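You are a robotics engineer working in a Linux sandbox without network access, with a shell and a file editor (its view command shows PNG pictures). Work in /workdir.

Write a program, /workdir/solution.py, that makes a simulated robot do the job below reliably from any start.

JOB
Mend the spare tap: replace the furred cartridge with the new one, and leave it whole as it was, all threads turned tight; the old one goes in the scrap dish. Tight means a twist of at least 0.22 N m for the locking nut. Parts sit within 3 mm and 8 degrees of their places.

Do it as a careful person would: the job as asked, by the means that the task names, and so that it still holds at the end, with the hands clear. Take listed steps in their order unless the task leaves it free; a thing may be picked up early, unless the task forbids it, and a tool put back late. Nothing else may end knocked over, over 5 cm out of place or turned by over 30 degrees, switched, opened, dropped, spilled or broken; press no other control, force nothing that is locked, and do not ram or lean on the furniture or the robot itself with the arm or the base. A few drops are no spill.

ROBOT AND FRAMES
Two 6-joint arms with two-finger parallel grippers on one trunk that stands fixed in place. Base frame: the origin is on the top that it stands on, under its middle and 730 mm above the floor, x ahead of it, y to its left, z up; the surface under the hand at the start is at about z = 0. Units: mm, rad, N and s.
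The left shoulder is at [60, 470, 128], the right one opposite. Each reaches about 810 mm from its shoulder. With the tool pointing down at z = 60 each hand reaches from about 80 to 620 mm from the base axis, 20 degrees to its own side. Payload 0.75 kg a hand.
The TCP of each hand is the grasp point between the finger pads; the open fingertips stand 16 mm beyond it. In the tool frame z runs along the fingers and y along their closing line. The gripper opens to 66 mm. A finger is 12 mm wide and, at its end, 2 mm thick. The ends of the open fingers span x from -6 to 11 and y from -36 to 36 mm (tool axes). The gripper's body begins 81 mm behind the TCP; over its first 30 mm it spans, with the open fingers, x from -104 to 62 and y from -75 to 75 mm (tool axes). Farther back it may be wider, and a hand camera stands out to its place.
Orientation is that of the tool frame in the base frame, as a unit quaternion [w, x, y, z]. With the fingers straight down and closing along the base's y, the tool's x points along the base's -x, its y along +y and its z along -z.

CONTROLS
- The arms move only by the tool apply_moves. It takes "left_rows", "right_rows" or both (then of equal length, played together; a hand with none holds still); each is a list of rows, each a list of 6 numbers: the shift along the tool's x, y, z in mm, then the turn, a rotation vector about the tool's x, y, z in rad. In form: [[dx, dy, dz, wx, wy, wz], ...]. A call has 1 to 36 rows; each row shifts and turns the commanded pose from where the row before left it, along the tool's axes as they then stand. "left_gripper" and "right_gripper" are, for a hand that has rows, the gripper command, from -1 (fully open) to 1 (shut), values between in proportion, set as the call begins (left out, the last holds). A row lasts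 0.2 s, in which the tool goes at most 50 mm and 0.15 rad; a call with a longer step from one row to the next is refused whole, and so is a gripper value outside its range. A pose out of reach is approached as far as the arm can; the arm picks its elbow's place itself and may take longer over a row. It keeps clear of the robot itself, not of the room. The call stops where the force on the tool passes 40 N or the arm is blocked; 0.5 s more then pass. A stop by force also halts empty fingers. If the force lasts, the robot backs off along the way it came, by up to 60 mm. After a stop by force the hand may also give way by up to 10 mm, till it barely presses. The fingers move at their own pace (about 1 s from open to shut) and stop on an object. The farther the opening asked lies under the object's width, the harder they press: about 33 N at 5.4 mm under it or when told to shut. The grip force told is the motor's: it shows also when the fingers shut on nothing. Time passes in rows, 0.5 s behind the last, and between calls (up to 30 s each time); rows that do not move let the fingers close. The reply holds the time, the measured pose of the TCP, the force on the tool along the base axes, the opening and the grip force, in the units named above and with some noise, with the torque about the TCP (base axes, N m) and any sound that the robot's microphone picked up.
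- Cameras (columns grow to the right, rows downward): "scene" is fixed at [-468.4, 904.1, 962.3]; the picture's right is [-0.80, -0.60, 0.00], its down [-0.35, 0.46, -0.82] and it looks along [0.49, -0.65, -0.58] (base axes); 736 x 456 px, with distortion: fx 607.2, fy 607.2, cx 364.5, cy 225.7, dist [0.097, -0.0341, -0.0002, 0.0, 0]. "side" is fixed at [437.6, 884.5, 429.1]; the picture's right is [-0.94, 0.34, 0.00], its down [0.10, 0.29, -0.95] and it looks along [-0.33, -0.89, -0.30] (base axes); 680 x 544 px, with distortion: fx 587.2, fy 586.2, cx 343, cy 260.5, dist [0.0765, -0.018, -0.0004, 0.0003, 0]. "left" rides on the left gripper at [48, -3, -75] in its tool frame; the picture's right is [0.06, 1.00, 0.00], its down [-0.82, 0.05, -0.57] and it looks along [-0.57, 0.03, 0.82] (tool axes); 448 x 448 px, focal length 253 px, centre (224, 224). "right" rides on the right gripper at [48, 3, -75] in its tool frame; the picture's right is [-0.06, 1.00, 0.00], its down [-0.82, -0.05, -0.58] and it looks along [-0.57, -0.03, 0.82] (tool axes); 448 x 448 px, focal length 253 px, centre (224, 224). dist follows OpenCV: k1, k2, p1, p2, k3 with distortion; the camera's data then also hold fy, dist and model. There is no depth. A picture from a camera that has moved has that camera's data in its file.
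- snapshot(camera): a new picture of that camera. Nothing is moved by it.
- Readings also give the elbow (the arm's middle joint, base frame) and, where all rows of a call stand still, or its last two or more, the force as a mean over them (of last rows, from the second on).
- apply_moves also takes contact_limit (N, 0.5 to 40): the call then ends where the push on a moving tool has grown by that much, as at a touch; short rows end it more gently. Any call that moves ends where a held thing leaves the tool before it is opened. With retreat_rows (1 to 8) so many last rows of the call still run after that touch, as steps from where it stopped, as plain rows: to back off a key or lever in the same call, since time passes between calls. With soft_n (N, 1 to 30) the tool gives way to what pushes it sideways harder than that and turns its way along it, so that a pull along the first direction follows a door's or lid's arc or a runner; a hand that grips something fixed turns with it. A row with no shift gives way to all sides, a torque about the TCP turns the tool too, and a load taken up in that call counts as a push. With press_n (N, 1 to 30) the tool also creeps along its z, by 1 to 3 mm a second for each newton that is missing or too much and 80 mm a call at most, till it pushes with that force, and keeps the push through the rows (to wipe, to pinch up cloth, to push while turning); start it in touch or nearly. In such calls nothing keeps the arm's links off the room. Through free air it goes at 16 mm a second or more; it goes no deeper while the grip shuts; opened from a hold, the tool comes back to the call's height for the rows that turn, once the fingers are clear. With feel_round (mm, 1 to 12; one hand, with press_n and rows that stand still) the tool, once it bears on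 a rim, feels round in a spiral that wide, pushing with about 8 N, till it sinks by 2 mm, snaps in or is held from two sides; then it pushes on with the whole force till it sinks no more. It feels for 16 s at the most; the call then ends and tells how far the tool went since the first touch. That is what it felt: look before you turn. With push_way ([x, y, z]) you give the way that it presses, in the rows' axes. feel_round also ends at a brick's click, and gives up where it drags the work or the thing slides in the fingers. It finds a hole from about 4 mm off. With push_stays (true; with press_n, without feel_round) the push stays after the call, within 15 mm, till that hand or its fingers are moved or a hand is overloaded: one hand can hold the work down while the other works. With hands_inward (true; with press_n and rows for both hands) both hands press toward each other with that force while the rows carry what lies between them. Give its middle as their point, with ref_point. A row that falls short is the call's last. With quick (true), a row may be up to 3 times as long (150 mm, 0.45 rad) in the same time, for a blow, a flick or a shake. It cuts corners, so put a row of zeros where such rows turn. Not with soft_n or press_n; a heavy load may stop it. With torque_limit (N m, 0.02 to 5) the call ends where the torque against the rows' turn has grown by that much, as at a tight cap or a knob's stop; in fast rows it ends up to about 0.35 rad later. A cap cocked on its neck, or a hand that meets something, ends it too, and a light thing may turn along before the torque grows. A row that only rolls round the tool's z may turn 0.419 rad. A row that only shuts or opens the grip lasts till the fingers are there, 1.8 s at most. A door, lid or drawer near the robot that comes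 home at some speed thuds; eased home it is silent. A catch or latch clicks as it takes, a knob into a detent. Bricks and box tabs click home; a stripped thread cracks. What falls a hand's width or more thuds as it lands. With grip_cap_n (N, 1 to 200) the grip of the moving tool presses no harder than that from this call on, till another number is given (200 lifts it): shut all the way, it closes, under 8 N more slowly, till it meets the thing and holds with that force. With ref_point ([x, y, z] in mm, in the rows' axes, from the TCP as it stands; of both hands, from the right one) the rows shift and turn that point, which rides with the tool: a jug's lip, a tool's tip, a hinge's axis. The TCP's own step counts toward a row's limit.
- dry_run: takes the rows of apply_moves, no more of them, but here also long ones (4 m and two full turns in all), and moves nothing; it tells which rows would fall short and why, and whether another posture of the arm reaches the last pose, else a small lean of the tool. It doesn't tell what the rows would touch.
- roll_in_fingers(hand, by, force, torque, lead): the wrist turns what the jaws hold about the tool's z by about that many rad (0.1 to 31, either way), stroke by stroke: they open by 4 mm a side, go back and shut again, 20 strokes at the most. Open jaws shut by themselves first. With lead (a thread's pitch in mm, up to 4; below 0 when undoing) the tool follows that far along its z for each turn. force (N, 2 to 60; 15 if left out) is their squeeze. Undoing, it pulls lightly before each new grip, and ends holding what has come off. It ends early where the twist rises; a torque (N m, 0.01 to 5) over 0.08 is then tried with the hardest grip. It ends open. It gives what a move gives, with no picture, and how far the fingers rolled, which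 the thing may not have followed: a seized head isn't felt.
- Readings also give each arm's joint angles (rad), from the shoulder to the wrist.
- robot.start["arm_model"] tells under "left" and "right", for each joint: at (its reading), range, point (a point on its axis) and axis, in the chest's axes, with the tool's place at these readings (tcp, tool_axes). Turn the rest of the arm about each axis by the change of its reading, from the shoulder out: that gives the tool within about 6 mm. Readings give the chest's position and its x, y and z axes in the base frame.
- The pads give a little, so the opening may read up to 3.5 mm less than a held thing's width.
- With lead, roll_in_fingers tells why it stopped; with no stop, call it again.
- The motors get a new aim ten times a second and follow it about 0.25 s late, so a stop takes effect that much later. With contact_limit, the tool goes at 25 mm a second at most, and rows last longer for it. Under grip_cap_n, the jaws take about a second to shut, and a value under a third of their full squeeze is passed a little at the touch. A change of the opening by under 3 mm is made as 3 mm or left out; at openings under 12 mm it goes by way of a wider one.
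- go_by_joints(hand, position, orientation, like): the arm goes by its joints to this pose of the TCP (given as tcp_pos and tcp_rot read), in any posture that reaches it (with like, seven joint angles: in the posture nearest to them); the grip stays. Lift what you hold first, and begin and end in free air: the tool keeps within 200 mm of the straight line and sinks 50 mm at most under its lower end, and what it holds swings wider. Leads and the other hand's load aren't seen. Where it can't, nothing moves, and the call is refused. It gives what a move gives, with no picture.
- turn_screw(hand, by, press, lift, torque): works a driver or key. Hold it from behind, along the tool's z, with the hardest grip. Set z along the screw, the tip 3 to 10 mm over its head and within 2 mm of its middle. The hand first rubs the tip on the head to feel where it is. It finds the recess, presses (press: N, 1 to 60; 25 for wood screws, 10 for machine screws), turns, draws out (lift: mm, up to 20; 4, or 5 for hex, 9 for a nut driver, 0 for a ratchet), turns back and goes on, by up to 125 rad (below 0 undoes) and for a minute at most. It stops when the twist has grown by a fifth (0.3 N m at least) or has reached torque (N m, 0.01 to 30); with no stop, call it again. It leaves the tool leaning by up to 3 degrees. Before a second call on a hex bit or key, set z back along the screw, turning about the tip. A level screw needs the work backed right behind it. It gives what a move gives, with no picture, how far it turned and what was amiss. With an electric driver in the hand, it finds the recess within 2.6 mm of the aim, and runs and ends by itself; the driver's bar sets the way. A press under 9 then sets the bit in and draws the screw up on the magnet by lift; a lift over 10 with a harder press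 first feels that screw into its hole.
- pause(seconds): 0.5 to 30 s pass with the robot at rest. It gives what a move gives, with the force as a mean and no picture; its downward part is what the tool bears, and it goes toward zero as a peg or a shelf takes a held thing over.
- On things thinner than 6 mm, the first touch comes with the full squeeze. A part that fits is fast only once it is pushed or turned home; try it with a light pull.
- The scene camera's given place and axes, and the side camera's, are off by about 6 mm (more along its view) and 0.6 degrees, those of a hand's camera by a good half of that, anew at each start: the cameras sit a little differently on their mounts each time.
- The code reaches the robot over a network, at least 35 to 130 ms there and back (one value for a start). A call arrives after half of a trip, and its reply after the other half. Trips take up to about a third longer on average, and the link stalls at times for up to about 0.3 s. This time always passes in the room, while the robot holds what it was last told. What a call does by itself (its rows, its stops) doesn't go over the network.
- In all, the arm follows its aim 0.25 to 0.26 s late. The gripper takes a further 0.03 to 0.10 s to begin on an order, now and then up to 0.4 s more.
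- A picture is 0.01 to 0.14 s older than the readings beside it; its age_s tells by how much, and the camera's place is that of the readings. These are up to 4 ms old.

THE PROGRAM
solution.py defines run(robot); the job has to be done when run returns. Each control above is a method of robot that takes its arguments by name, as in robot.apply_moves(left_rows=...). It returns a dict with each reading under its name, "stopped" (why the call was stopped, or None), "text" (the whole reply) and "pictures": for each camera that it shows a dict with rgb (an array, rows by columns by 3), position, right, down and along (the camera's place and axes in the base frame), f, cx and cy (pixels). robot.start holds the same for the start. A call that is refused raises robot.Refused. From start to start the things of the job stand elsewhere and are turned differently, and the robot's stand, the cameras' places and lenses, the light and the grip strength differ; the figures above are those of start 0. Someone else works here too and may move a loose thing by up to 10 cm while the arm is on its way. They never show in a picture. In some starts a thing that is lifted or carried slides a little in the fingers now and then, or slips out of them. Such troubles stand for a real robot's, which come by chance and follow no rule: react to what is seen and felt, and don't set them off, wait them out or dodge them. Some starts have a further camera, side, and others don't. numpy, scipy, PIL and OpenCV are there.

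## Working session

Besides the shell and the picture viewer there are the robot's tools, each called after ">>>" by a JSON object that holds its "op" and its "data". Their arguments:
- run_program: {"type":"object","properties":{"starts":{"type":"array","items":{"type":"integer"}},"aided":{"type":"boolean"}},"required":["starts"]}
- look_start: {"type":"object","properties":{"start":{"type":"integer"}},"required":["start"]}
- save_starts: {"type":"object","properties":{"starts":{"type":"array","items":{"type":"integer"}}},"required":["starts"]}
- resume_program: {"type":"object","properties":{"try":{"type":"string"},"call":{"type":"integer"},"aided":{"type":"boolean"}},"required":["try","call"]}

Start 0 reads:
time: 0.0
left_tcp_pos: [278.2, 84.0, 323.7]
left_tcp_rot: [-0.003, 0.0, 1.0, 0.006]
left_ft_force: [-0.5, 0.5, -1.9]
left_moment: [-0.01, -0.02, -0.02]
left_finger_gap: 66.0
left_grip_force: 0.0
left_joint angles: [1.056, 0.471, 0.0, 0.557, 0.002, 2.128, 1.056]
left_elbow: [153.1, 304.8, 368.0]
right_tcp_pos: [259.0, -130.7, 324.9]
right_tcp_rot: [-0.003, 0.0, 1.0, -0.004]
right_ft_force: [0.7, -0.1, 0.1]
right_moment: [-0.02, 0.0, -0.02]
right_finger_gap: 66.0
right_grip_force: 0.1
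right_joint angles: [1.04, 0.201, 0.0, 0.979, 0.0, 1.972, 1.038]
right_elbow: [120.1, -368.0, 410.1]
chest position: [0.2, 0.1, 128.0]
chest axes: [[1.0, 0.0, 0.0], [0.0, 1.0, 0.0], [0.0, 0.0, 1.0]]
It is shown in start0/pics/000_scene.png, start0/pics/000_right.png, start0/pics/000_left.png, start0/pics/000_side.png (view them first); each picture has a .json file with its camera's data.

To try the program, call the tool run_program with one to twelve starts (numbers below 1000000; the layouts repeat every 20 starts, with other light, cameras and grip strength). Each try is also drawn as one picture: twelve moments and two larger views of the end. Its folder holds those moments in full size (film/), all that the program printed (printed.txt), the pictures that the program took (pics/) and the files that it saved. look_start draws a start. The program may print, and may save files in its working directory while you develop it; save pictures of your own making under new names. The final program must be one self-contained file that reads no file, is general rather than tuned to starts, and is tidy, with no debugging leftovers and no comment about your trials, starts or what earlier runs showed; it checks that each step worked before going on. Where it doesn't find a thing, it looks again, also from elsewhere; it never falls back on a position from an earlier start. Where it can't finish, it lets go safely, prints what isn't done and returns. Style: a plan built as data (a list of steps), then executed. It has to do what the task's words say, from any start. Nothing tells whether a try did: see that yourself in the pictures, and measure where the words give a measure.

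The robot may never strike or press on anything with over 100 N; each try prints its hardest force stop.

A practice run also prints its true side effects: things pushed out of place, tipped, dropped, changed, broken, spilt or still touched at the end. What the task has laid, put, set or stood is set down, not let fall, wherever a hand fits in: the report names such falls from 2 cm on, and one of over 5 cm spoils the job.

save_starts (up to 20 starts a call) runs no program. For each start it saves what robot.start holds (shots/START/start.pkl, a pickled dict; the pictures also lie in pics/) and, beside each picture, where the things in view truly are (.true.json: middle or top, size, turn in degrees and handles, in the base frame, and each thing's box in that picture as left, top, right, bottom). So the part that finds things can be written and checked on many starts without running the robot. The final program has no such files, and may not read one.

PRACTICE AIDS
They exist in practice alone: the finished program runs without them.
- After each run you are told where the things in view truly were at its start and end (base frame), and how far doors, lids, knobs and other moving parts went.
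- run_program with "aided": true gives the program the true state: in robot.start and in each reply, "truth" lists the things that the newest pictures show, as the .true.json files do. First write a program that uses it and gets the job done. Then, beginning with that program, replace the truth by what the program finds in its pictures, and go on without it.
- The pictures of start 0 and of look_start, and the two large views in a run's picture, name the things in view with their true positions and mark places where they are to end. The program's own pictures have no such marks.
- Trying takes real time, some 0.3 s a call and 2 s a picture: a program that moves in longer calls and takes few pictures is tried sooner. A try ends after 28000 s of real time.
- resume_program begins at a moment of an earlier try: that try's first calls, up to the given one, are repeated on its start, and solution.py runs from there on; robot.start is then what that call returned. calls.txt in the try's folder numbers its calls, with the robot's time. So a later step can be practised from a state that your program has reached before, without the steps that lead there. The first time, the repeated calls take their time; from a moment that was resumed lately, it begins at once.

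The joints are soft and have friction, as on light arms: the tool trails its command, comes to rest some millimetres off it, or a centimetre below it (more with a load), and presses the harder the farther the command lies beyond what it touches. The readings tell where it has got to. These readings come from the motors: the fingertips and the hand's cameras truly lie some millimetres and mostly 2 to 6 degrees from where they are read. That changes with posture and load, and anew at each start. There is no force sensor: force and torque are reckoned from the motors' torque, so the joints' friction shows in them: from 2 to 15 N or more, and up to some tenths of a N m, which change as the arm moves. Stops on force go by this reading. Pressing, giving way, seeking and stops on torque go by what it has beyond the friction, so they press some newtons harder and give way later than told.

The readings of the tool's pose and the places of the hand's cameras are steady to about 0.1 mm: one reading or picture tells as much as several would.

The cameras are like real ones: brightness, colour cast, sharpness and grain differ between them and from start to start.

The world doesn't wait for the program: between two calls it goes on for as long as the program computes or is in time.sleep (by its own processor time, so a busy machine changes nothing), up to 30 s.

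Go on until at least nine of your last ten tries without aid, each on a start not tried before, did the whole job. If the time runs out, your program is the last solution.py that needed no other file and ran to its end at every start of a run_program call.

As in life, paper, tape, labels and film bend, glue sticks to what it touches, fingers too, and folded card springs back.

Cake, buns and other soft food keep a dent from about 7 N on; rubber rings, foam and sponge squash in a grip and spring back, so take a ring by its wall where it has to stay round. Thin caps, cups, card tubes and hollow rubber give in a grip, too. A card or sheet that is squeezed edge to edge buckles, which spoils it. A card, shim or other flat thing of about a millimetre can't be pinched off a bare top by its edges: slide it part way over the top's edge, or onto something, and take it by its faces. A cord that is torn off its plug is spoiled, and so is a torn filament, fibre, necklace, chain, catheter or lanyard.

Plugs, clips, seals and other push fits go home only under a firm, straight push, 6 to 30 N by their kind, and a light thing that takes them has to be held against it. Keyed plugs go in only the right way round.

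```bash
cd /workdir; ls -laR . | head -50; cat start0/pics/*.json; nproc; free -g; python3 -c "import cv2, scipy, numpy; print(cv2.__version__, scipy.__version__, numpy.__version__)"
```

```text
.:
total 16
drwxr-xr-x  4 agent agent 4096 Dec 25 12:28 .
drwxr-xr-x 22 root  root  4096 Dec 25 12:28 ..
drwxr-xr-x  2 agent agent 4096 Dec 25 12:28 pics
drwxr-xr-x  3 agent agent 4096 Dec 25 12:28 start0

./pics:
total 8
drwxr-xr-x 2 agent agent 4096 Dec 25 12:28 .
drwxr-xr-x 4 agent agent 4096 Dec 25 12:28 ..

./start0:
total 12
drwxr-xr-x 3 agent agent 4096 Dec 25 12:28 .
drwxr-xr-x 4 agent agent 4096 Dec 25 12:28 ..
drwxr-xr-x 2 agent agent 4096 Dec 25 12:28 pics

./start0/pics:
total 1484
drwxr-xr-x 2 agent agent   4096 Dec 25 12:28 .
drwxr-xr-x 3 agent agent   4096 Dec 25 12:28 ..
-rw-r--r-- 1 agent agent    194 Jan  1  1970 000_left.json
-rw-r--r-- 1 agent agent 290646 Jan  1  1970 000_left.png
-rw-r--r-- 1 agent agent    198 Jan  1  1970 000_right.json
-rw-r--r-- 1 agent agent 260061 Jan  1  1970 000_right.png
-rw-r--r-- 1 agent agent    272 Jan  1  1970 000_scene.json
-rw-r--r-- 1 agent agent 392446 Jan  1  1970 000_scene.png
-rw-r--r-- 1 agent agent    272 Jan  1  1970 000_side.json
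-rw-r--r-- 1 agent agent 545680 Jan  1  1970 000_side.png
{"position": [231.1, 79.8, 398.4], "right": [-0.0598, 0.9982, 0.0116], "down": [0.8196, 0.0425, 0.5713], "along": [0.5698, 0.0436, -0.8206], "f": 252.9, "cx": 224.0, "cy": 224.0, "age_s": 0.034}{"position": [211.2, -126.8, 399.8], "right": [0.0587, 0.9982, -0.0095], "down": [0.8184, -0.0427, 0.5731], "along": [0.5717, -0.0414, -0.8195], "f": 252.9, "cx": 224.0, "cy": 224.0, "age_s": 0.041}{"position": [-468.4, 904.1, 962.3], "right": [-0.7995, -0.6007, 0.0], "down": [-0.3462, 0.4608, -0.8172], "along": [0.4909, -0.6534, -0.5763], "f": 607.2, "cx": 364.5, "cy": 225.7, "fy": 607.2, "dist": [0.097, -0.0341, -0.0002, 0.0, 0], "model": "radial", "age_s": 0.046}{"position": [437.6, 884.5, 429.1], "right": [-0.939, 0.3438, 0.0], "down": [0.1048, 0.2863, -0.9524], "along": [-0.3274, -0.8943, -0.3049], "f": 587.2, "cx": 343.0, "cy": 260.5, "fy": 586.2, "dist": [0.0765, -0.018, -0.0004, 0.0003, 0], "model": "radial", "age_s": 0.049}2
               total        used        free      shared  buff/cache   available
Mem:               3           0           3           0           0           3
Swap:              0           0           0
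4.12.0 1.16.1 2.3.5
```

View /workdir/start0/pics/000_scene.png

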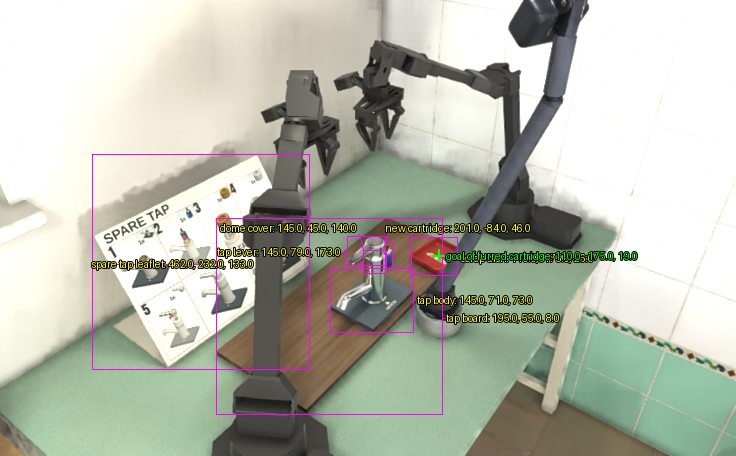

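View /workdir/start0/pics/000_right.png

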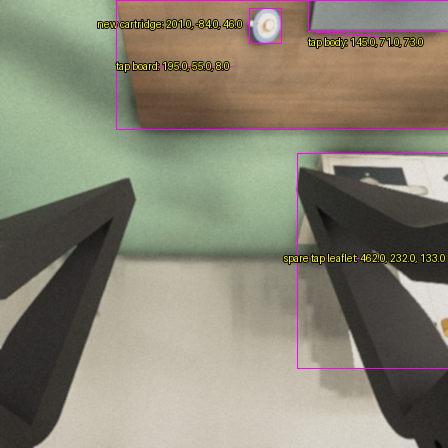

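View /workdir/start0/pics/000_left.png

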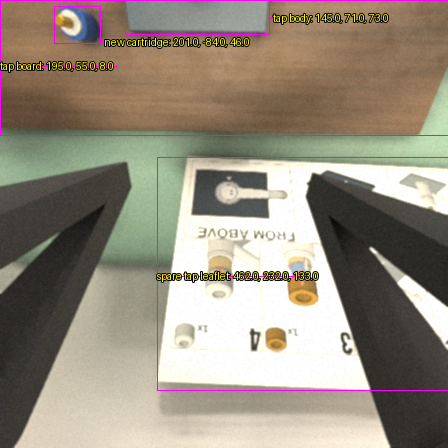

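View /workdir/start0/pics/000_side.png

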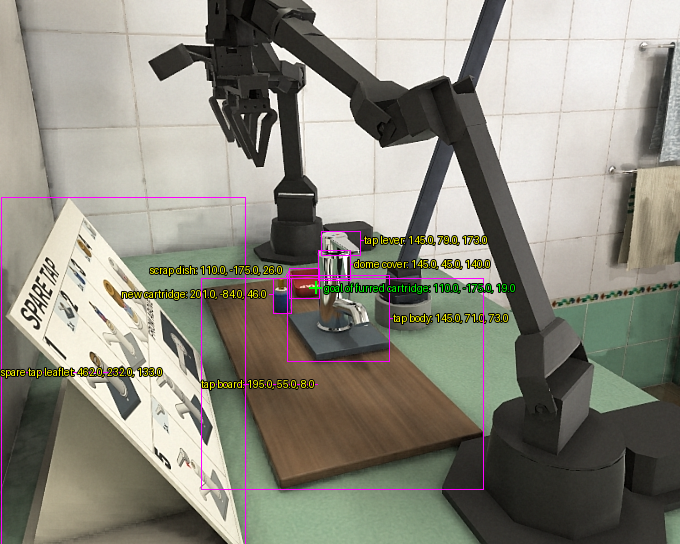

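>>> {"op": "save_starts", "data": {"starts": [0,1,2,3,4,5,6,7,8,9,10,11,12,13,14,15,16,17,18,19]}}

```text
shots/0: start.pkl, pics/000_scene.true.json, pics/000_right.true.json, pics/000_left.true.json, pics/000_side.true.json
shots/1: start.pkl, pics/000_scene.true.json, pics/000_right.true.json, pics/000_left.true.json, pics/000_side.true.json
shots/2: start.pkl, pics/000_scene.true.json, pics/000_right.true.json, pics/000_left.true.json, pics/000_side.true.json
shots/3: start.pkl, pics/000_scene.true.json, pics/000_right.true.json, pics/000_left.true.json, pics/000_side.true.json
shots/4: start.pkl, pics/000_scene.true.json, pics/000_right.true.json, pics/000_left.true.json, pics/000_side.true.json
shots/5: start.pkl, pics/000_scene.true.json, pics/000_right.true.json, pics/000_left.true.json, pics/000_side.true.json
shots/6: start.pkl, pics/000_scene.true.json, pics/000_right.true.json, pics/000_left.true.json, pics/000_side.true.json
shots/7: start.pkl, pics/000_scene.true.json, pics/000_right.true.json, pics/000_left.true.json, pics/000_side.true.json
shots/8: start.pkl, pics/000_scene.true.json, pics/000_right.true.json, pics/000_left.true.json, pics/000_side.true.json
shots/9: start.pkl, pics/000_scene.true.json, pics/000_right.true.json, pics/000_left.true.json, pics/000_side.true.json
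shots/10: start.pkl, pics/000_scene.true.json, pics/000_right.true.json, pics/000_left.true.json, pics/000_side.true.json
shots/11: start.pkl, pics/000_scene.true.json, pics/000_right.true.json, pics/000_left.true.json, pics/000_side.true.json
shots/12: start.pkl, pics/000_scene.true.json, pics/000_right.true.json, pics/000_left.true.json, pics/000_side.true.json
shots/13: start.pkl, pics/000_scene.true.json, pics/000_right.true.json, pics/000_left.true.json, pics/000_side.true.json
shots/14: start.pkl, pics/000_scene.true.json, pics/000_right.true.json, pics/000_left.true.json, pics/000_side.true.json
shots/15: start.pkl, pics/000_scene.true.json, pics/000_right.true.json, pics/000_left.true.json, pics/000_side.true.json
shots/16: start.pkl, pics/000_scene.true.json, pics/000_right.true.json, pics/000_left.true.json, pics/000_side.true.json
shots/17: start.pkl, pics/000_scene.true.json, pics/000_right.true.json, pics/000_left.true.json, pics/000_side.true.json
shots/18: start.pkl, pics/000_scene.true.json, pics/000_right.true.json, pics/000_left.true.json, pics/000_side.true.json
shots/19: start.pkl, pics/000_scene.true.json, pics/000_right.true.json, pics/000_left.true.json, pics/000_side.true.json
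```

```bash
cd /workdir; ls shots/0/pics; cat shots/0/pics/000_scene.true.json; echo; python3 -c "
import pickle
d=pickle.load(open('shots/0/start.pkl','rb'))
for k,v in d.items():
    if k=='pictures':
        for c,p in v.items(): print(c,{a:(b if a!='rgb' else b.shape) for a,b in p.items()})
    else: print(k,v)
"
```

```text
000_left.json
000_left.png
000_left.true.json
000_right.json
000_right.png
000_right.true.json
000_scene.json
000_scene.png
000_scene.true.json
000_side.json
000_side.png
000_side.true.json
{"time_s": 0.0, "things": [{"name": "new cartridge", "centre": [201.0, -84.0, 46.0], "size": [30.0, 33.0, 62.0], "yaw": -9.0, "tilt": 0, "foot_top_z": [15.0, 77.0], "box": [385, 243, 392, 268]}, {"name": "dome cover", "centre": [145.0, 45.0, 140.0], "size": [51.0, 51.0, 42.0], "yaw": -90.0, "tilt": 0, "foot_top_z": [119.0, 161.0], "box": [363, 250, 386, 273]}, {"name": "tap lever", "centre": [145.0, 79.0, 173.0], "size": [109.0, 42.0, 24.0], "yaw": -90.0, "tilt": 0, "foot_top_z": [161.0, 185.0], "box": [347, 236, 385, 265]}, {"name": "scrap dish", "top": [110.0, -175.0, 19.0], "size": [84.0, 104.0], "yaw": -8.0}, {"name": "tap body", "centre": [145.0, 71.0, 73.0], "size": [202.0, 120.0, 116.0], "yaw": -90.0, "tilt": 0, "foot_top_z": [15.0, 131.0], "box": [330, 268, 413, 332]}, {"name": "tap board", "centre": [195.0, 55.0, 8.0], "size": [620.0, 250.0, 15.0], "yaw": -90.0, "tilt": 0, "foot_top_z": [0.0, 15.0], "box": [216, 218, 442, 414]}, {"name": "spare tap leaflet", "centre": [462.0, 232.0, 133.0], "size": [420.0, 193.0, 265.0], "yaw": -92.0, "tilt": 0, "foot_top_z": [0.0, 265.0], "box": [92, 154, 309, 369]}, {"name": "scrap dish", "centre": [110.0, -175.0, 26.0], "size": [90.0, 110.0, 22.0], "yaw": -8.0, "tilt": 0, "foot_top_z": [15.0, 37.0], "box": [411,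 237, 457, 275]}]}
stopped None
text time: 0.0
left_tcp_pos: [278.2, 84.0, 323.7]
left_tcp_rot: [-0.003, 0.0, 1.0, 0.006]
left_ft_force: [-0.5, 0.5, -1.9]
left_moment: [-0.01, -0.02, -0.02]
left_finger_gap: 66.0
left_grip_force: 0.0
left_joint angles: [1.056, 0.471, 0.0, 0.557, 0.002, 2.128, 1.056]
left_elbow: [153.1, 304.8, 368.0]
right_tcp_pos: [259.0, -130.7, 324.9]
right_tcp_rot: [-0.003, 0.0, 1.0, -0.004]
right_ft_force: [0.7, -0.1, 0.1]
right_moment: [-0.02, 0.0, -0.02]
right_finger_gap: 66.0
right_grip_force: 0.1
right_joint angles: [1.04, 0.201, 0.0, 0.979, 0.0, 1.972, 1.038]
right_elbow: [120.1, -368.0, 410.1]
chest position: [0.2, 0.1, 128.0]
chest axes: [[1.0, 0.0, 0.0], [0.0, 1.0, 0.0], [0.0, 0.0, 1.0]]
time 0.0
left_tcp_pos [278.2, 84.0, 323.7]
left_tcp_rot [-0.003, 0.0, 1.0, 0.006]
left_ft_force [-0.5, 0.5, -1.9]
left_moment [-0.01, -0.02, -0.02]
left_finger_gap 66.0
left_grip_force 0.0
left_joint angles [1.056, 0.471, 0.0, 0.557, 0.002, 2.128, 1.056]
left_elbow [153.1, 304.8, 368.0]
right_tcp_pos [259.0, -130.7, 324.9]
right_tcp_rot [-0.003, 0.0, 1.0, -0.004]
right_ft_force [0.7, -0.1, 0.1]
right_moment [-0.02, 0.0, -0.02]
right_finger_gap 66.0
right_grip_force 0.1
right_joint angles [1.04, 0.201, 0.0, 0.979, 0.0, 1.972, 1.038]
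right_elbow [120.1, -368.0, 410.1]
chest position [0.2, 0.1, 128.0]
chest axes [[1.0, 0.0, 0.0], [0.0, 1.0, 0.0], [0.0, 0.0, 1.0]]
scene {'position': array([-468.4,  904.1,  962.3]), 'right': array([-0.7995, -0.6007,  0.    ]), 'down': array([-0.3462,  0.4608, -0.8172]), 'along': array([ 0.4909, -0.6534, -0.5763]), 'f': 607.2, 'cx': 364.5, 'cy': 225.7, 'fy': 607.2, 'dist': array([ 0.097 , -0.0341, -0.0002,  0.    ,  0.    ]), 'model': 'radial', 'age_s': 0.046, 'rgb': (456, 736, 3)}
right {'position': array([ 211.2, -126.8,  399.8]), 'right': array([ 0.0587,  0.9982, -0.0095]), 'down': array([ 0.8184, -0.0427,  0.5731]), 'along': array([ 0.5717, -0.0414, -0.8195]), 'f': 252.9, 'cx': 224.0, 'cy': 224.0, 'age_s': 0.041, 'rgb': (448, 448, 3)}
left {'position': array([231.1,  79.8, 398.4]), 'right': array([-0.0598,  0.9982,  0.0116]), 'down': array([0.8196, 0.0425, 0.5713]), 'along': array([ 0.5698,  0.0436, -0.8206]), 'f': 252.9, 'cx': 224.0, 'cy': 224.0, 'age_s': 0.034, 'rgb': (448, 448, 3)}
side {'position': array([437.6, 884.5, 429.1]), 'right': array([-0.939 ,  0.3438,  0.    ]), 'down': array([ 0.1048,  0.2863, -0.9524]), 'along': array([-0.3274, -0.8943, -0.3049]), 'f': 587.2, 'cx': 343.0, 'cy': 260.5, 'fy': 586.2, 'dist': array([ 0.0765, -0.018 , -0.0004,  0.0003,  0.    ]), 'model': 'radial', 'age_s': 0.049, 'rgb': (544, 680, 3)}
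arm_model {'left': {'at': [1.05575, 0.47106, 0.0, 0.55676, 0.00157, 2.12756, 1.05558], 'range': [[-3.05433, 3.05433], [-1.81514, 1.22173], [0.0, 0.0], [0.03491, 3.10669], [-3.05433, 3.05433], [-1.8326, 2.19911], [-3.05433, 3.05433]], 'point': [[60.0, 470.0, -48.0], [60.0, 470.0, 0.0], [60.0, 470.0, 0.0], [153.2, 305.3, 240.3], [237.6, 156.3, 343.6], [279.7, 81.8, 395.3], [278.9, 83.0, 290.6]], 'axis': [[0.0, 0.0, -1.0], [0.8703, 0.4926, 0.0], [0.0, 0.0, 0.0], [0.8703, 0.4926, 0.0], [-0.4218, 0.7452, -0.5166], [0.8707, 0.4919, -0.0014], [0.0081, -0.0115, 0.9999]], 'slides': [False, False, False, False, False, False, False], 'tcp': [278.2, 84.1, 195.6], 'tool_axes': [[-1.0, 0.0003, 0.0073], [0.0003, 0.9999, 0.0115], [-0.0073, 0.0115, -0.9999]]}, 'right': {'at': [1.04022, 0.20001, 0.0, 0.97983, 0.00017, 1.97257, 1.03882], 'range': [[-3.05433, 3.05433], [-1.81514, 1.22173], [0.0, 0.0], [0.03491, 3.10669], [-3.05433, 3.05433], [-1.8326, 2.19911], [-3.05433, 3.05433]], 'point': [[60.0, -470.0, -48.0], [60.0, -470.0, 0.0], [60.0, -470.0, 0.0], [119.7, -368.2, 282.2], [213.3, -208.7, 358.4], [260.1, -129.0, 396.5], [259.5, -130.0, 291.8]], 'axis': [[0.0, 0.0, 1.0], [-0.8625, 0.506, 0.0], [0.0, 0.0, 0.0], [-0.8625, 0.506, 0.0], [0.4678, 0.7975, 0.381], [-0.8626, 0.5059, 0.0002], [-0.0057, -0.0092, -0.9999]], 'slides': [False, False, False, False, False, False, False], 'tcp': [259.0, -130.8, 196.8], 'tool_axes': [[-1.0, -0.0007, 0.0049], [-0.0008, 1.0, -0.0092], [-0.0049, -0.0092, -0.9999]]}}
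```

```bash
cd /workdir; python3 -c "
import json,pickle
for s in range(20):
    d=json.load(open(f'shots/{s}/pics/000_scene.true.json'))
    st=pickle.load(open(f'shots/{s}/start.pkl','rb'))
    print(s, st['left_tcp_pos'], st['right_tcp_pos'], st['pictures']['scene']['position'], list(st['pictures']))
    L=d if isinstance(d,list) else d.get('things',d)
    for t in L: print('    ',{k:v for k,v in t.items() if k!='box'})
"
```

```text
0 [278.2, 84.0, 323.7] [259.0, -130.7, 324.9] [-468.4  904.1  962.3] ['scene', 'right', 'left', 'side']
     {'name': 'new cartridge', 'centre': [201.0, -84.0, 46.0], 'size': [30.0, 33.0, 62.0], 'yaw': -9.0, 'tilt': 0, 'foot_top_z': [15.0, 77.0]}
     {'name': 'dome cover', 'centre': [145.0, 45.0, 140.0], 'size': [51.0, 51.0, 42.0], 'yaw': -90.0, 'tilt': 0, 'foot_top_z': [119.0, 161.0]}
     {'name': 'tap lever', 'centre': [145.0, 79.0, 173.0], 'size': [109.0, 42.0, 24.0], 'yaw': -90.0, 'tilt': 0, 'foot_top_z': [161.0, 185.0]}
     {'name': 'scrap dish', 'top': [110.0, -175.0, 19.0], 'size': [84.0, 104.0], 'yaw': -8.0}
     {'name': 'tap body', 'centre': [145.0, 71.0, 73.0], 'size': [202.0, 120.0, 116.0], 'yaw': -90.0, 'tilt': 0, 'foot_top_z': [15.0, 131.0]}
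     {'name': 'tap board', 'centre': [195.0, 55.0, 8.0], 'size': [620.0, 250.0, 15.0], 'yaw': -90.0, 'tilt': 0, 'foot_top_z': [0.0, 15.0]}
     {'name': 'spare tap leaflet', 'centre': [462.0, 232.0, 133.0], 'size': [420.0, 193.0, 265.0], 'yaw': -92.0, 'tilt': 0, 'foot_top_z': [0.0, 265.0]}
     {'name': 'scrap dish', 'centre': [110.0, -175.0, 26.0], 'size': [90.0, 110.0, 22.0], 'yaw': -8.0, 'tilt': 0, 'foot_top_z': [15.0, 37.0]}
1 [278.7, 84.0, 323.9] [266.2, -116.1, 324.1] [-252.5  647.4  771.1] ['scene', 'right', 'left', 'side']
     {'name': 'new cartridge', 'centre': [318.0, -114.0, 46.0], 'size': [30.0, 33.0, 62.0], 'yaw': 57.0, 'tilt': 0, 'foot_top_z': [15.0, 77.0]}
     {'name': 'dome cover', 'centre': [245.0, 45.0, 140.0], 'size': [51.0, 51.0, 42.0], 'yaw': -90.0, 'tilt': 0, 'foot_top_z': [119.0, 161.0]}
     {'name': 'tap lever', 'centre': [245.0, 79.0, 173.0], 'size': [109.0, 42.0, 24.0], 'yaw': -90.0, 'tilt': 0, 'foot_top_z': [161.0, 185.0]}
     {'name': 'scrap dish', 'top': [189.0, -161.0, 19.0], 'size': [84.0, 104.0], 'yaw': -99.0}
     {'name': 'tap body', 'centre': [245.0, 71.0, 73.0], 'size': [202.0, 120.0, 116.0], 'yaw': -90.0, 'tilt': 0, 'foot_top_z': [15.0, 131.0]}
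     {'name': 'scrap dish', 'centre': [189.0, -161.0, 26.0], 'size': [90.0, 110.0, 22.0], 'yaw': -99.0, 'tilt': 0, 'foot_top_z': [15.0, 37.0]}
     {'name': 'tap board', 'centre': [295.0, 55.0, 8.0], 'size': [620.0, 250.0, 15.0], 'yaw': -90.0, 'tilt': 0, 'foot_top_z': [0.0, 15.0]}
     {'name': 'spare tap leaflet', 'centre': [550.0, 276.0, 133.0], 'size': [420.0, 193.0, 265.0], 'yaw': -85.0, 'tilt': 0, 'foot_top_z': [0.0, 265.0]}
2 [261.8, 125.2, 324.4] [310.0, -172.1, 324.6] [-95.7 763.1 850.4] ['scene', 'right', 'left', 'side']
     {'name': 'new cartridge', 'centre': [121.0, -97.0, 46.0], 'size': [30.0, 33.0, 62.0], 'yaw': 93.0, 'tilt': 0, 'foot_top_z': [15.0, 77.0]}
     {'name': 'dome cover', 'centre': [145.0, 45.0, 140.0], 'size': [51.0, 51.0, 42.0], 'yaw': -90.0, 'tilt': 0, 'foot_top_z': [119.0, 161.0]}
     {'name': 'tap lever', 'centre': [145.0, 79.0, 173.0], 'size': [109.0, 42.0, 24.0], 'yaw': -90.0, 'tilt': 0, 'foot_top_z': [161.0, 185.0]}
     {'name': 'scrap dish', 'top': [145.0, -175.0, 19.0], 'size': [84.0, 104.0], 'yaw': -90.0}
     {'name': 'tap body', 'centre': [145.0, 71.0, 73.0], 'size': [202.0, 120.0, 116.0], 'yaw': -90.0, 'tilt': 0, 'foot_top_z': [15.0, 131.0]}
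     {'name': 'tap board', 'centre': [195.0, 55.0, 8.0], 'size': [620.0, 250.0, 15.0], 'yaw': -90.0, 'tilt': 0, 'foot_top_z': [0.0, 15.0]}
     {'name': 'scrap dish', 'centre': [145.0, -175.0, 26.0], 'size': [90.0, 110.0, 22.0], 'yaw': -90.0, 'tilt': 0, 'foot_top_z': [15.0, 37.0]}
     {'name': 'spare tap leaflet', 'centre': [439.0, 322.0, 133.0], 'size': [420.0, 193.0, 265.0], 'yaw': -89.0, 'tilt': 0, 'foot_top_z': [0.0, 265.0]}
3 [260.8, 127.5, 325.0] [272.3, -100.6, 323.8] [-278.7 -413.5  795.5] ['scene', 'right', 'left', 'side']
     {'name': 'new cartridge', 'centre': [311.0, -83.0, 46.0], 'size': [30.0, 33.0, 62.0], 'yaw': 63.0, 'tilt': 0, 'foot_top_z': [15.0, 77.0]}
     {'name': 'dome cover', 'centre': [245.0, 45.0, 140.0], 'size': [51.0, 51.0, 42.0], 'yaw': -90.0, 'tilt': 0, 'foot_top_z': [119.0, 161.0]}
     {'name': 'tap lever', 'centre': [245.0, 79.0, 173.0], 'size': [109.0, 42.0, 24.0], 'yaw': -90.0, 'tilt': 0, 'foot_top_z': [161.0, 185.0]}
     {'name': 'scrap dish', 'top': [202.0, -163.0, 19.0], 'size': [84.0, 104.0], 'yaw': 88.0}
     {'name': 'tap body', 'centre': [245.0, 71.0, 73.0], 'size': [202.0, 120.0, 116.0], 'yaw': -90.0, 'tilt': 0, 'foot_top_z': [15.0, 131.0]}
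     {'name': 'scrap dish', 'centre': [202.0, -163.0, 26.0], 'size': [90.0, 110.0, 22.0], 'yaw': 88.0, 'tilt': 0, 'foot_top_z': [15.0, 37.0]}
     {'name': 'tap board', 'centre': [295.0, 55.0, 8.0], 'size': [620.0, 250.0, 15.0], 'yaw': -90.0, 'tilt': 0, 'foot_top_z': [0.0, 15.0]}
     {'name': 'spare tap leaflet', 'centre': [533.0, 327.0, 133.0], 'size': [420.0, 193.0, 265.0], 'yaw': -90.0, 'tilt': 0, 'foot_top_z': [0.0, 265.0]}
4 [263.5, 122.4, 324.9] [270.2, -105.6, 324.5] [-451.   968.   849.7] ['scene', 'right', 'left', 'side']
     {'name': 'new cartridge', 'centre': [124.0, -80.0, 46.0], 'size': [30.0, 33.0, 62.0], 'yaw': -90.0, 'tilt': 0, 'foot_top_z': [15.0, 77.0]}
     {'name': 'dome cover', 'centre': [145.0, 45.0, 140.0], 'size': [51.0, 51.0, 42.0], 'yaw': -90.0, 'tilt': 0, 'foot_top_z': [119.0, 161.0]}
     {'name': 'tap lever', 'centre': [145.0, 79.0, 173.0], 'size': [109.0, 42.0, 24.0], 'yaw': -90.0, 'tilt': 0, 'foot_top_z': [161.0, 185.0]}
     {'name': 'scrap dish', 'top': [145.0, -175.0, 19.0], 'size': [84.0, 104.0], 'yaw': -90.0}
     {'name': 'tap body', 'centre': [145.0, 71.0, 73.0], 'size': [202.0, 120.0, 116.0], 'yaw': -90.0, 'tilt': 0, 'foot_top_z': [15.0, 131.0]}
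     {'name': 'spare tap leaflet', 'centre': [467.0, 207.0, 133.0], 'size': [420.0, 193.0, 265.0], 'yaw': -92.0, 'tilt': 0, 'foot_top_z': [0.0, 265.0]}
     {'name': 'tap board', 'centre': [195.0, 55.0, 8.0], 'size': [620.0, 250.0, 15.0], 'yaw': -90.0, 'tilt': 0, 'foot_top_z': [0.0, 15.0]}
     {'name': 'scrap dish', 'centre': [145.0, -175.0, 26.0], 'size': [90.0, 110.0, 22.0], 'yaw': -90.0, 'tilt': 0, 'foot_top_z': [15.0, 37.0]}
5 [264.5, 118.9, 324.9] [273.4, -97.8, 324.3] [ 16.  642.8 908.7] ['scene', 'right', 'left', 'side']
     {'name': 'new cartridge', 'centre': [236.0, -99.0, 46.0], 'size': [30.0, 33.0, 62.0], 'yaw': 166.0, 'tilt': 0, 'foot_top_z': [15.0, 77.0]}
     {'name': 'dome cover', 'centre': [195.0, 45.0, 140.0], 'size': [51.0, 51.0, 42.0], 'yaw': -90.0, 'tilt': 0, 'foot_top_z': [119.0, 161.0]}
     {'name': 'tap lever', 'centre': [195.0, 79.0, 173.0], 'size': [109.0, 42.0, 24.0], 'yaw': -90.0, 'tilt': 0, 'foot_top_z': [161.0, 185.0]}
     {'name': 'scrap dish', 'top': [195.0, -175.0, 19.0], 'size': [84.0, 104.0], 'yaw': -90.0}
     {'name': 'tap body', 'centre': [195.0, 71.0, 73.0], 'size': [202.0, 120.0, 116.0], 'yaw': -90.0, 'tilt': 0, 'foot_top_z': [15.0, 131.0]}
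     {'name': 'scrap dish', 'centre': [195.0, -175.0, 26.0], 'size': [90.0, 110.0, 22.0], 'yaw': -90.0, 'tilt': 0, 'foot_top_z': [15.0, 37.0]}
     {'name': 'tap board', 'centre': [245.0, 55.0, 8.0], 'size': [620.0, 250.0, 15.0], 'yaw': -90.0, 'tilt': 0, 'foot_top_z': [0.0, 15.0]}
     {'name': 'spare tap leaflet', 'centre': [519.0, 245.0, 133.0], 'size': [420.0, 193.0, 265.0], 'yaw': -91.0, 'tilt': 0, 'foot_top_z': [0.0, 265.0]}
6 [259.4, 130.7, 324.9] [267.2, -113.7, 324.2] [-517.   941.2  878.9] ['scene', 'right', 'left', 'side']
     {'name': 'new cartridge', 'centre': [206.0, -95.0, 46.0], 'size': [30.0, 33.0, 62.0], 'yaw': 179.0, 'tilt': 0, 'foot_top_z': [15.0, 77.0]}
     {'name': 'dome cover', 'centre': [145.0, 45.0, 140.0], 'size': [51.0, 51.0, 42.0], 'yaw': -90.0, 'tilt': 0, 'foot_top_z': [119.0, 161.0]}
     {'name': 'tap lever', 'centre': [145.0, 79.0, 173.0], 'size': [109.0, 42.0, 24.0], 'yaw': -90.0, 'tilt': 0, 'foot_top_z': [161.0, 185.0]}
     {'name': 'scrap dish', 'top': [145.0, -175.0, 19.0], 'size': [84.0, 104.0], 'yaw': -90.0}
     {'name': 'tap body', 'centre': [145.0, 71.0, 73.0], 'size': [202.0, 120.0, 116.0], 'yaw': -90.0, 'tilt': 0, 'foot_top_z': [15.0, 131.0]}
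     {'name': 'scrap dish', 'centre': [145.0, -175.0, 26.0], 'size': [90.0, 110.0, 22.0], 'yaw': -90.0, 'tilt': 0, 'foot_top_z': [15.0, 37.0]}
     {'name': 'spare tap leaflet', 'centre': [451.0, 267.0, 133.0], 'size': [420.0, 193.0, 265.0], 'yaw': -90.0, 'tilt': 0, 'foot_top_z': [0.0, 265.0]}
     {'name': 'tap board', 'centre': [195.0, 55.0, 8.0], 'size': [620.0, 250.0, 15.0], 'yaw': -90.0, 'tilt': 0, 'foot_top_z': [0.0, 15.0]}
7 [274.2, 95.9, 324.3] [256.5, -134.2, 324.9] [-152.3  684.8  896.4] ['scene', 'right', 'left', 'side']
     {'name': 'new cartridge', 'centre': [139.0, -74.0, 46.0], 'size': [30.0, 33.0, 62.0], 'yaw': 160.0, 'tilt': 0, 'foot_top_z': [15.0, 77.0]}
     {'name': 'dome cover', 'centre': [195.0, 45.0, 140.0], 'size': [51.0, 51.0, 42.0], 'yaw': -90.0, 'tilt': 0, 'foot_top_z': [119.0, 161.0]}
     {'name': 'tap lever', 'centre': [195.0, 79.0, 173.0], 'size': [109.0, 42.0, 24.0], 'yaw': -90.0, 'tilt': 0, 'foot_top_z': [161.0, 185.0]}
     {'name': 'scrap dish', 'top': [195.0, -175.0, 19.0], 'size': [84.0, 104.0], 'yaw': -90.0}
     {'name': 'tap body', 'centre': [195.0, 71.0, 73.0], 'size': [202.0, 120.0, 116.0], 'yaw': -90.0, 'tilt': 0, 'foot_top_z': [15.0, 131.0]}
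     {'name': 'scrap dish', 'centre': [195.0, -175.0, 26.0], 'size': [90.0, 110.0, 22.0], 'yaw': -90.0, 'tilt': 0, 'foot_top_z': [15.0, 37.0]}
     {'name': 'tap board', 'centre': [245.0, 55.0, 8.0], 'size': [620.0, 250.0, 15.0], 'yaw': -90.0, 'tilt': 0, 'foot_top_z': [0.0, 15.0]}
     {'name': 'spare tap leaflet', 'centre': [524.0, 317.0, 133.0], 'size': [420.0, 193.0, 265.0], 'yaw': -88.0, 'tilt': 0, 'foot_top_z': [0.0, 265.0]}
8 [275.2, 91.5, 324.6] [264.6, -119.9, 324.8] [ -91.7 -458.1  897.7] ['scene', 'right', 'left', 'side']
     {'name': 'new cartridge', 'centre': [178.0, -86.0, 46.0], 'size': [30.0, 33.0, 62.0], 'yaw': 124.0, 'tilt': 0, 'foot_top_z': [15.0, 77.0]}
     {'name': 'dome cover', 'centre': [145.0, 45.0, 140.0], 'size': [51.0, 51.0, 42.0], 'yaw': -90.0, 'tilt': 0, 'foot_top_z': [119.0, 161.0]}
     {'name': 'tap lever', 'centre': [145.0, 79.0, 173.0], 'size': [109.0, 42.0, 24.0], 'yaw': -90.0, 'tilt': 0, 'foot_top_z': [161.0, 185.0]}
     {'name': 'scrap dish', 'top': [145.0, -175.0, 19.0], 'size': [84.0, 104.0], 'yaw': -90.0}
     {'name': 'tap body', 'centre': [145.0, 71.0, 73.0], 'size': [202.0, 120.0, 116.0], 'yaw': -90.0, 'tilt': 0, 'foot_top_z': [15.0, 131.0]}
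     {'name': 'scrap dish', 'centre': [145.0, -175.0, 26.0], 'size': [90.0, 110.0, 22.0], 'yaw': -90.0, 'tilt': 0, 'foot_top_z': [15.0, 37.0]}
     {'name': 'tap board', 'centre': [195.0, 55.0, 8.0], 'size': [620.0, 250.0, 15.0], 'yaw': -90.0, 'tilt': 0, 'foot_top_z': [0.0, 15.0]}
     {'name': 'spare tap leaflet', 'centre': [478.0, 219.0, 133.0], 'size': [420.0, 193.0, 265.0], 'yaw': -90.0, 'tilt': 0, 'foot_top_z': [0.0, 265.0]}
9 [264.7, 118.9, 344.9] [255.3, -137.8, 324.9] [-143.6  560.5  909.2] ['scene', 'right', 'left', 'side']
     {'name': 'new cartridge', 'centre': [149.0, -172.0, 46.0], 'size': [30.0, 33.0, 62.0], 'yaw': 40.0, 'tilt': 0, 'foot_top_z': [15.0, 77.0]}
     {'name': 'dome cover', 'centre': [195.0, 45.0, 140.0], 'size': [51.0, 51.0, 42.0], 'yaw': -90.0, 'tilt': 0, 'foot_top_z': [119.0, 161.0]}
     {'name': 'tap lever', 'centre': [195.0, 79.0, 173.0], 'size': [109.0, 42.0, 24.0], 'yaw': -90.0, 'tilt': 0, 'foot_top_z': [161.0, 185.0]}
     {'name': 'scrap dish', 'top': [257.0, -115.0, 19.0], 'size': [84.0, 104.0], 'yaw': 177.0}
     {'name': 'scrap dish', 'centre': [257.0, -115.0, 26.0], 'size': [90.0, 110.0, 22.0], 'yaw': 177.0, 'tilt': 0, 'foot_top_z': [15.0, 37.0]}
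     {'name': 'tap body', 'centre': [195.0, 71.0, 73.0], 'size': [202.0, 120.0, 116.0], 'yaw': -90.0, 'tilt': 0, 'foot_top_z': [15.0, 131.0]}
     {'name': 'tap board', 'centre': [245.0, 55.0, 8.0], 'size': [620.0, 250.0, 15.0], 'yaw': -90.0, 'tilt': 0, 'foot_top_z': [0.0, 15.0]}
     {'name': 'spare tap leaflet', 'centre': [509.0, 230.0, 133.0], 'size': [420.0, 193.0, 265.0], 'yaw': -87.0, 'tilt': 0, 'foot_top_z': [0.0, 265.0]}
10 [300.1, 470.1, 326.3] [326.4, -413.4, 325.9] [-254.2 -487.1  878.9] ['scene', 'right', 'left', 'side']
     {'name': 'new cartridge', 'centre': [290.0, -79.0, 46.0], 'size': [30.0, 33.0, 62.0], 'yaw': 173.0, 'tilt': 0, 'foot_top_z': [15.0, 77.0]}
     {'name': 'dome cover', 'centre': [195.0, -55.0, 140.0], 'size': [51.0, 51.0, 42.0], 'yaw': -90.0, 'tilt': 0, 'foot_top_z': [119.0, 161.0]}
     {'name': 'tap lever', 'centre': [195.0, -21.0, 173.0], 'size': [109.0, 42.0, 24.0], 'yaw': -90.0, 'tilt': 0, 'foot_top_z': [161.0, 185.0]}
     {'name': 'scrap dish', 'top': [160.0, -279.0, 19.0], 'size': [84.0, 104.0], 'yaw': -64.0}
     {'name': 'scrap dish', 'centre': [160.0, -279.0, 26.0], 'size': [90.0, 110.0, 22.0], 'yaw': -64.0, 'tilt': 0, 'foot_top_z': [15.0, 37.0]}
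11 [259.3, 130.7, 324.8] [273.1, -98.2, 324.2] [-111.8 -409.2  905.5] ['scene', 'right', 'left', 'side']
     {'name': 'new cartridge', 'centre': [237.0, -22.0, 46.0], 'size': [30.0, 33.0, 62.0], 'yaw': -95.0, 'tilt': 0, 'foot_top_z': [15.0, 77.0]}
     {'name': 'dome cover', 'centre': [145.0, 45.0, 140.0], 'size': [51.0, 51.0, 42.0], 'yaw': -90.0, 'tilt': 0, 'foot_top_z': [119.0, 161.0]}
     {'name': 'tap lever', 'centre': [145.0, 79.0, 173.0], 'size': [109.0, 42.0, 24.0], 'yaw': -90.0, 'tilt': 0, 'foot_top_z': [161.0, 185.0]}
     {'name': 'scrap dish', 'top': [138.0, -146.0, 19.0], 'size': [84.0, 104.0], 'yaw': -84.0}
     {'name': 'tap body', 'centre': [145.0, 71.0, 73.0], 'size': [202.0, 120.0, 116.0], 'yaw': -90.0, 'tilt': 0, 'foot_top_z': [15.0, 131.0]}
     {'name': 'spare tap leaflet', 'centre': [437.0, 267.0, 133.0], 'size': [420.0, 193.0, 265.0], 'yaw': -89.0, 'tilt': 0, 'foot_top_z': [0.0, 265.0]}
     {'name': 'scrap dish', 'centre': [138.0, -146.0, 26.0], 'size': [90.0, 110.0, 22.0], 'yaw': -84.0, 'tilt': 0, 'foot_top_z': [15.0, 37.0]}
     {'name': 'tap board', 'centre': [195.0, 55.0, 8.0], 'size': [620.0, 250.0, 15.0], 'yaw': -90.0, 'tilt': 0, 'foot_top_z': [0.0, 15.0]}
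12 [261.5, 125.5, 325.3] [257.4, -133.7, 324.5] [-193.3  670.3  911.7] ['scene', 'right', 'left', 'side']
     {'name': 'new cartridge', 'centre': [147.0, -86.0, 46.0], 'size': [30.0, 33.0, 62.0], 'yaw': -174.0, 'tilt': 0, 'foot_top_z': [15.0, 77.0]}
     {'name': 'dome cover', 'centre': [195.0, 45.0, 140.0], 'size': [51.0, 51.0, 42.0], 'yaw': -90.0, 'tilt': 0, 'foot_top_z': [119.0, 161.0]}
     {'name': 'tap lever', 'centre': [195.0, 79.0, 173.0], 'size': [109.0, 42.0, 24.0], 'yaw': -90.0, 'tilt': 0, 'foot_top_z': [161.0, 185.0]}
     {'name': 'scrap dish', 'top': [195.0, -175.0, 19.0], 'size': [84.0, 104.0], 'yaw': -90.0}
     {'name': 'tap body', 'centre': [195.0, 71.0, 73.0], 'size': [202.0, 120.0, 116.0], 'yaw': -90.0, 'tilt': 0, 'foot_top_z': [15.0, 131.0]}
     {'name': 'scrap dish', 'centre': [195.0, -175.0, 26.0], 'size': [90.0, 110.0, 22.0], 'yaw': -90.0, 'tilt': 0, 'foot_top_z': [15.0, 37.0]}
     {'name': 'tap board', 'centre': [245.0, 55.0, 8.0], 'size': [620.0, 250.0, 15.0], 'yaw': -90.0, 'tilt': 0, 'foot_top_z': [0.0, 15.0]}
     {'name': 'spare tap leaflet', 'centre': [495.0, 334.0, 133.0], 'size': [420.0, 193.0, 265.0], 'yaw': -93.0, 'tilt': 0, 'foot_top_z': [0.0, 265.0]}
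13 [267.1, 113.9, 324.0] [265.3, -118.1, 323.8] [-373.5 -457.7  713.6] ['scene', 'right', 'left', 'side']
     {'name': 'new cartridge', 'centre': [180.0, -89.0, 46.0], 'size': [30.0, 33.0, 62.0], 'yaw': -110.0, 'tilt': 0, 'foot_top_z': [15.0, 77.0]}
     {'name': 'dome cover', 'centre': [145.0, 45.0, 140.0], 'size': [51.0, 51.0, 42.0], 'yaw': -90.0, 'tilt': 0, 'foot_top_z': [119.0, 161.0]}
     {'name': 'tap lever', 'centre': [145.0, 79.0, 173.0], 'size': [109.0, 42.0, 24.0], 'yaw': -90.0, 'tilt': 0, 'foot_top_z': [161.0, 185.0]}
     {'name': 'scrap dish', 'top': [145.0, -175.0, 19.0], 'size': [84.0, 104.0], 'yaw': -90.0}
     {'name': 'tap body', 'centre': [145.0, 71.0, 73.0], 'size': [202.0, 120.0, 116.0], 'yaw': -90.0, 'tilt': 0, 'foot_top_z': [15.0, 131.0]}
     {'name': 'spare tap leaflet', 'centre': [461.0, 219.0, 133.0], 'size': [420.0, 193.0, 265.0], 'yaw': -95.0, 'tilt': 0, 'foot_top_z': [0.0, 265.0]}
     {'name': 'tap board', 'centre': [195.0, 55.0, 8.0], 'size': [620.0, 250.0, 15.0], 'yaw': -90.0, 'tilt': 0, 'foot_top_z': [0.0, 15.0]}
     {'name': 'scrap dish', 'centre': [145.0, -175.0, 26.0], 'size': [90.0, 110.0, 22.0], 'yaw': -90.0, 'tilt': 0, 'foot_top_z': [15.0, 37.0]}
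14 [275.7, 91.6, 324.6] [254.4, -138.1, 324.6] [-319.9  808.5 1228.7] ['scene', 'right', 'left', 'side']
     {'name': 'new cartridge', 'centre': [148.0, -91.0, 46.0], 'size': [30.0, 33.0, 62.0], 'yaw': -5.0, 'tilt': 0, 'foot_top_z': [15.0, 77.0]}
     {'name': 'dome cover', 'centre': [145.0, 45.0, 140.0], 'size': [51.0, 51.0, 42.0], 'yaw': -90.0, 'tilt': 0, 'foot_top_z': [119.0, 161.0]}
     {'name': 'tap lever', 'centre': [145.0, 79.0, 173.0], 'size': [109.0, 42.0, 24.0], 'yaw': -90.0, 'tilt': 0, 'foot_top_z': [161.0, 185.0]}
     {'name': 'scrap dish', 'top': [145.0, -175.0, 19.0], 'size': [84.0, 104.0], 'yaw': -90.0}
     {'name': 'tap body', 'centre': [145.0, 71.0, 73.0], 'size': [202.0, 120.0, 116.0], 'yaw': -90.0, 'tilt': 0, 'foot_top_z': [15.0, 131.0]}
     {'name': 'scrap dish', 'centre': [145.0, -175.0, 26.0], 'size': [90.0, 110.0, 22.0], 'yaw': -90.0, 'tilt': 0, 'foot_top_z': [15.0, 37.0]}
     {'name': 'tap board', 'centre': [195.0, 55.0, 8.0], 'size': [620.0, 250.0, 15.0], 'yaw': -90.0, 'tilt': 0, 'foot_top_z': [0.0, 15.0]}
     {'name': 'spare tap leaflet', 'centre': [449.0, 353.0, 133.0], 'size': [420.0, 193.0, 265.0], 'yaw': -93.0, 'tilt': 0, 'foot_top_z': [0.0, 265.0]}
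15 [277.1, 87.1, 324.3] [262.2, -123.9, 324.9] [-358.6  844.8 1070.9] ['scene', 'right', 'left', 'side']
     {'name': 'new cartridge', 'centre': [315.0, -87.0, 46.0], 'size': [30.0, 33.0, 62.0], 'yaw': -66.0, 'tilt': 0, 'foot_top_z': [15.0, 77.0]}
     {'name': 'dome cover', 'centre': [245.0, 45.0, 140.0], 'size': [51.0, 51.0, 42.0], 'yaw': -90.0, 'tilt': 0, 'foot_top_z': [119.0, 161.0]}
     {'name': 'tap lever', 'centre': [245.0, 79.0, 173.0], 'size': [109.0, 42.0, 24.0], 'yaw': -90.0, 'tilt': 0, 'foot_top_z': [161.0, 185.0]}
     {'name': 'scrap dish', 'top': [245.0, -175.0, 19.0], 'size': [84.0, 104.0], 'yaw': -90.0}
     {'name': 'tap body', 'centre': [245.0, 71.0, 73.0], 'size': [202.0, 120.0, 116.0], 'yaw': -90.0, 'tilt': 0, 'foot_top_z': [15.0, 131.0]}
     {'name': 'scrap dish', 'centre': [245.0, -175.0, 26.0], 'size': [90.0, 110.0, 22.0], 'yaw': -90.0, 'tilt': 0, 'foot_top_z': [15.0, 37.0]}
     {'name': 'tap board', 'centre': [295.0, 55.0, 8.0], 'size': [620.0, 250.0, 15.0], 'yaw': -90.0, 'tilt': 0, 'foot_top_z': [0.0, 15.0]}
     {'name': 'spare tap leaflet', 'centre': [572.0, 299.0, 133.0], 'size': [420.0, 193.0, 265.0], 'yaw': -91.0, 'tilt': 0, 'foot_top_z': [0.0, 265.0]}
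16 [274.4, 96.1, 324.6] [265.5, -116.8, 324.3] [-145.  -391.   931.8] ['scene', 'right', 'left', 'side']
     {'name': 'new cartridge', 'centre': [166.0, -85.0, 46.0], 'size': [30.0, 33.0, 62.0], 'yaw': 41.0, 'tilt': 0, 'foot_top_z': [15.0, 77.0]}
     {'name': 'dome cover', 'centre': [145.0, 45.0, 140.0], 'size': [51.0, 51.0, 42.0], 'yaw': -90.0, 'tilt': 0, 'foot_top_z': [119.0, 161.0]}
     {'name': 'tap lever', 'centre': [145.0, 79.0, 173.0], 'size': [109.0, 42.0, 24.0], 'yaw': -90.0, 'tilt': 0, 'foot_top_z': [161.0, 185.0]}
     {'name': 'scrap dish', 'top': [145.0, -175.0, 19.0], 'size': [84.0, 104.0], 'yaw': -90.0}
     {'name': 'tap body', 'centre': [145.0, 71.0, 73.0], 'size': [202.0, 120.0, 116.0], 'yaw': -90.0, 'tilt': 0, 'foot_top_z': [15.0, 131.0]}
     {'name': 'tap board', 'centre': [195.0, 55.0, 8.0], 'size': [620.0, 250.0, 15.0], 'yaw': -90.0, 'tilt': 0, 'foot_top_z': [0.0, 15.0]}
     {'name': 'scrap dish', 'centre': [145.0, -175.0, 26.0], 'size': [90.0, 110.0, 22.0], 'yaw': -90.0, 'tilt': 0, 'foot_top_z': [15.0, 37.0]}
     {'name': 'spare tap leaflet', 'centre': [441.0, 295.0, 133.0], 'size': [420.0, 193.0, 265.0], 'yaw': -92.0, 'tilt': 0, 'foot_top_z': [0.0, 265.0]}
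17 [257.6, 133.8, 325.3] [275.4, -90.9, 324.0] [-361.8 -462.7  734.6] ['scene', 'right', 'left', 'side']
     {'name': 'new cartridge', 'centre': [124.0, -80.0, 46.0], 'size': [30.0, 33.0, 62.0], 'yaw': -90.0, 'tilt': 0, 'foot_top_z': [15.0, 77.0]}
     {'name': 'dome cover', 'centre': [145.0, 45.0, 140.0], 'size': [51.0, 51.0, 42.0], 'yaw': -90.0, 'tilt': 0, 'foot_top_z': [119.0, 161.0]}
     {'name': 'tap lever', 'centre': [145.0, 79.0, 173.0], 'size': [109.0, 42.0, 24.0], 'yaw': -90.0, 'tilt': 0, 'foot_top_z': [161.0, 185.0]}
     {'name': 'scrap dish', 'top': [145.0, -175.0, 19.0], 'size': [84.0, 104.0], 'yaw': -90.0}
     {'name': 'tap body', 'centre': [145.0, 71.0, 73.0], 'size': [202.0, 120.0, 116.0], 'yaw': -90.0, 'tilt': 0, 'foot_top_z': [15.0, 131.0]}
     {'name': 'spare tap leaflet', 'centre': [437.0, 230.0, 133.0], 'size': [420.0, 193.0, 265.0], 'yaw': -89.0, 'tilt': 0, 'foot_top_z': [0.0, 265.0]}
     {'name': 'tap board', 'centre': [195.0, 55.0, 8.0], 'size': [620.0, 250.0, 15.0], 'yaw': -90.0, 'tilt': 0, 'foot_top_z': [0.0, 15.0]}
     {'name': 'scrap dish', 'centre': [145.0, -175.0, 26.0], 'size': [90.0, 110.0, 22.0], 'yaw': -90.0, 'tilt': 0, 'foot_top_z': [15.0, 37.0]}
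18 [270.7, 104.5, 324.5] [255.2, -137.8, 324.9] [-192.8 -453.1  857.1] ['scene', 'right', 'left', 'side']
     {'name': 'new cartridge', 'centre': [199.0, -88.0, 46.0], 'size': [30.0, 33.0, 62.0], 'yaw': 44.0, 'tilt': 0, 'foot_top_z': [15.0, 77.0]}
     {'name': 'dome cover', 'centre': [145.0, 45.0, 140.0], 'size': [51.0, 51.0, 42.0], 'yaw': -90.0, 'tilt': 0, 'foot_top_z': [119.0, 161.0]}
     {'name': 'tap lever', 'centre': [145.0, 79.0, 173.0], 'size': [109.0, 42.0, 24.0], 'yaw': -90.0, 'tilt': 0, 'foot_top_z': [161.0, 185.0]}
     {'name': 'scrap dish', 'top': [145.0, -175.0, 19.0], 'size': [84.0, 104.0], 'yaw': -90.0}
     {'name': 'tap body', 'centre': [145.0, 71.0, 73.0], 'size': [202.0, 120.0, 116.0], 'yaw': -90.0, 'tilt': 0, 'foot_top_z': [15.0, 131.0]}
     {'name': 'scrap dish', 'centre': [145.0, -175.0, 26.0], 'size': [90.0, 110.0, 22.0], 'yaw': -90.0, 'tilt': 0, 'foot_top_z': [15.0, 37.0]}
     {'name': 'tap board', 'centre': [195.0, 55.0, 8.0], 'size': [620.0, 250.0, 15.0], 'yaw': -90.0, 'tilt': 0, 'foot_top_z': [0.0, 15.0]}
     {'name': 'spare tap leaflet', 'centre': [451.0, 304.0, 133.0], 'size': [420.0, 193.0, 265.0], 'yaw': -89.0, 'tilt': 0, 'foot_top_z': [0.0, 265.0]}
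19 [300.1, 470.8, 326.6] [316.4, -394.0, 325.9] [-343.  -471.1  804.9] ['scene', 'right', 'left', 'side']
     {'name': 'new cartridge', 'centre': [158.0, -158.0, 46.0], 'size': [30.0, 33.0, 62.0], 'yaw': 0.0, 'tilt': 0, 'foot_top_z': [15.0, 77.0]}
     {'name': 'dome cover', 'centre': [195.0, -55.0, 140.0], 'size': [51.0, 51.0, 42.0], 'yaw': -90.0, 'tilt': 0, 'foot_top_z': [119.0, 161.0]}
     {'name': 'tap lever', 'centre': [195.0, -21.0, 173.0], 'size': [109.0, 42.0, 24.0], 'yaw': -90.0, 'tilt': 0, 'foot_top_z': [161.0, 185.0]}
     {'name': 'scrap dish', 'top': [195.0, -275.0, 19.0], 'size': [84.0, 104.0], 'yaw': -90.0}
     {'name': 'scrap dish', 'centre': [195.0, -275.0, 26.0], 'size': [90.0, 110.0, 22.0], 'yaw': -90.0, 'tilt': 0, 'foot_top_z': [15.0, 37.0]}
     {'name': 'spare tap leaflet', 'centre': [510.0, 174.0, 133.0], 'size': [420.0, 193.0, 265.0], 'yaw': -94.0, 'tilt': 0, 'foot_top_z': [0.0, 265.0]}
```

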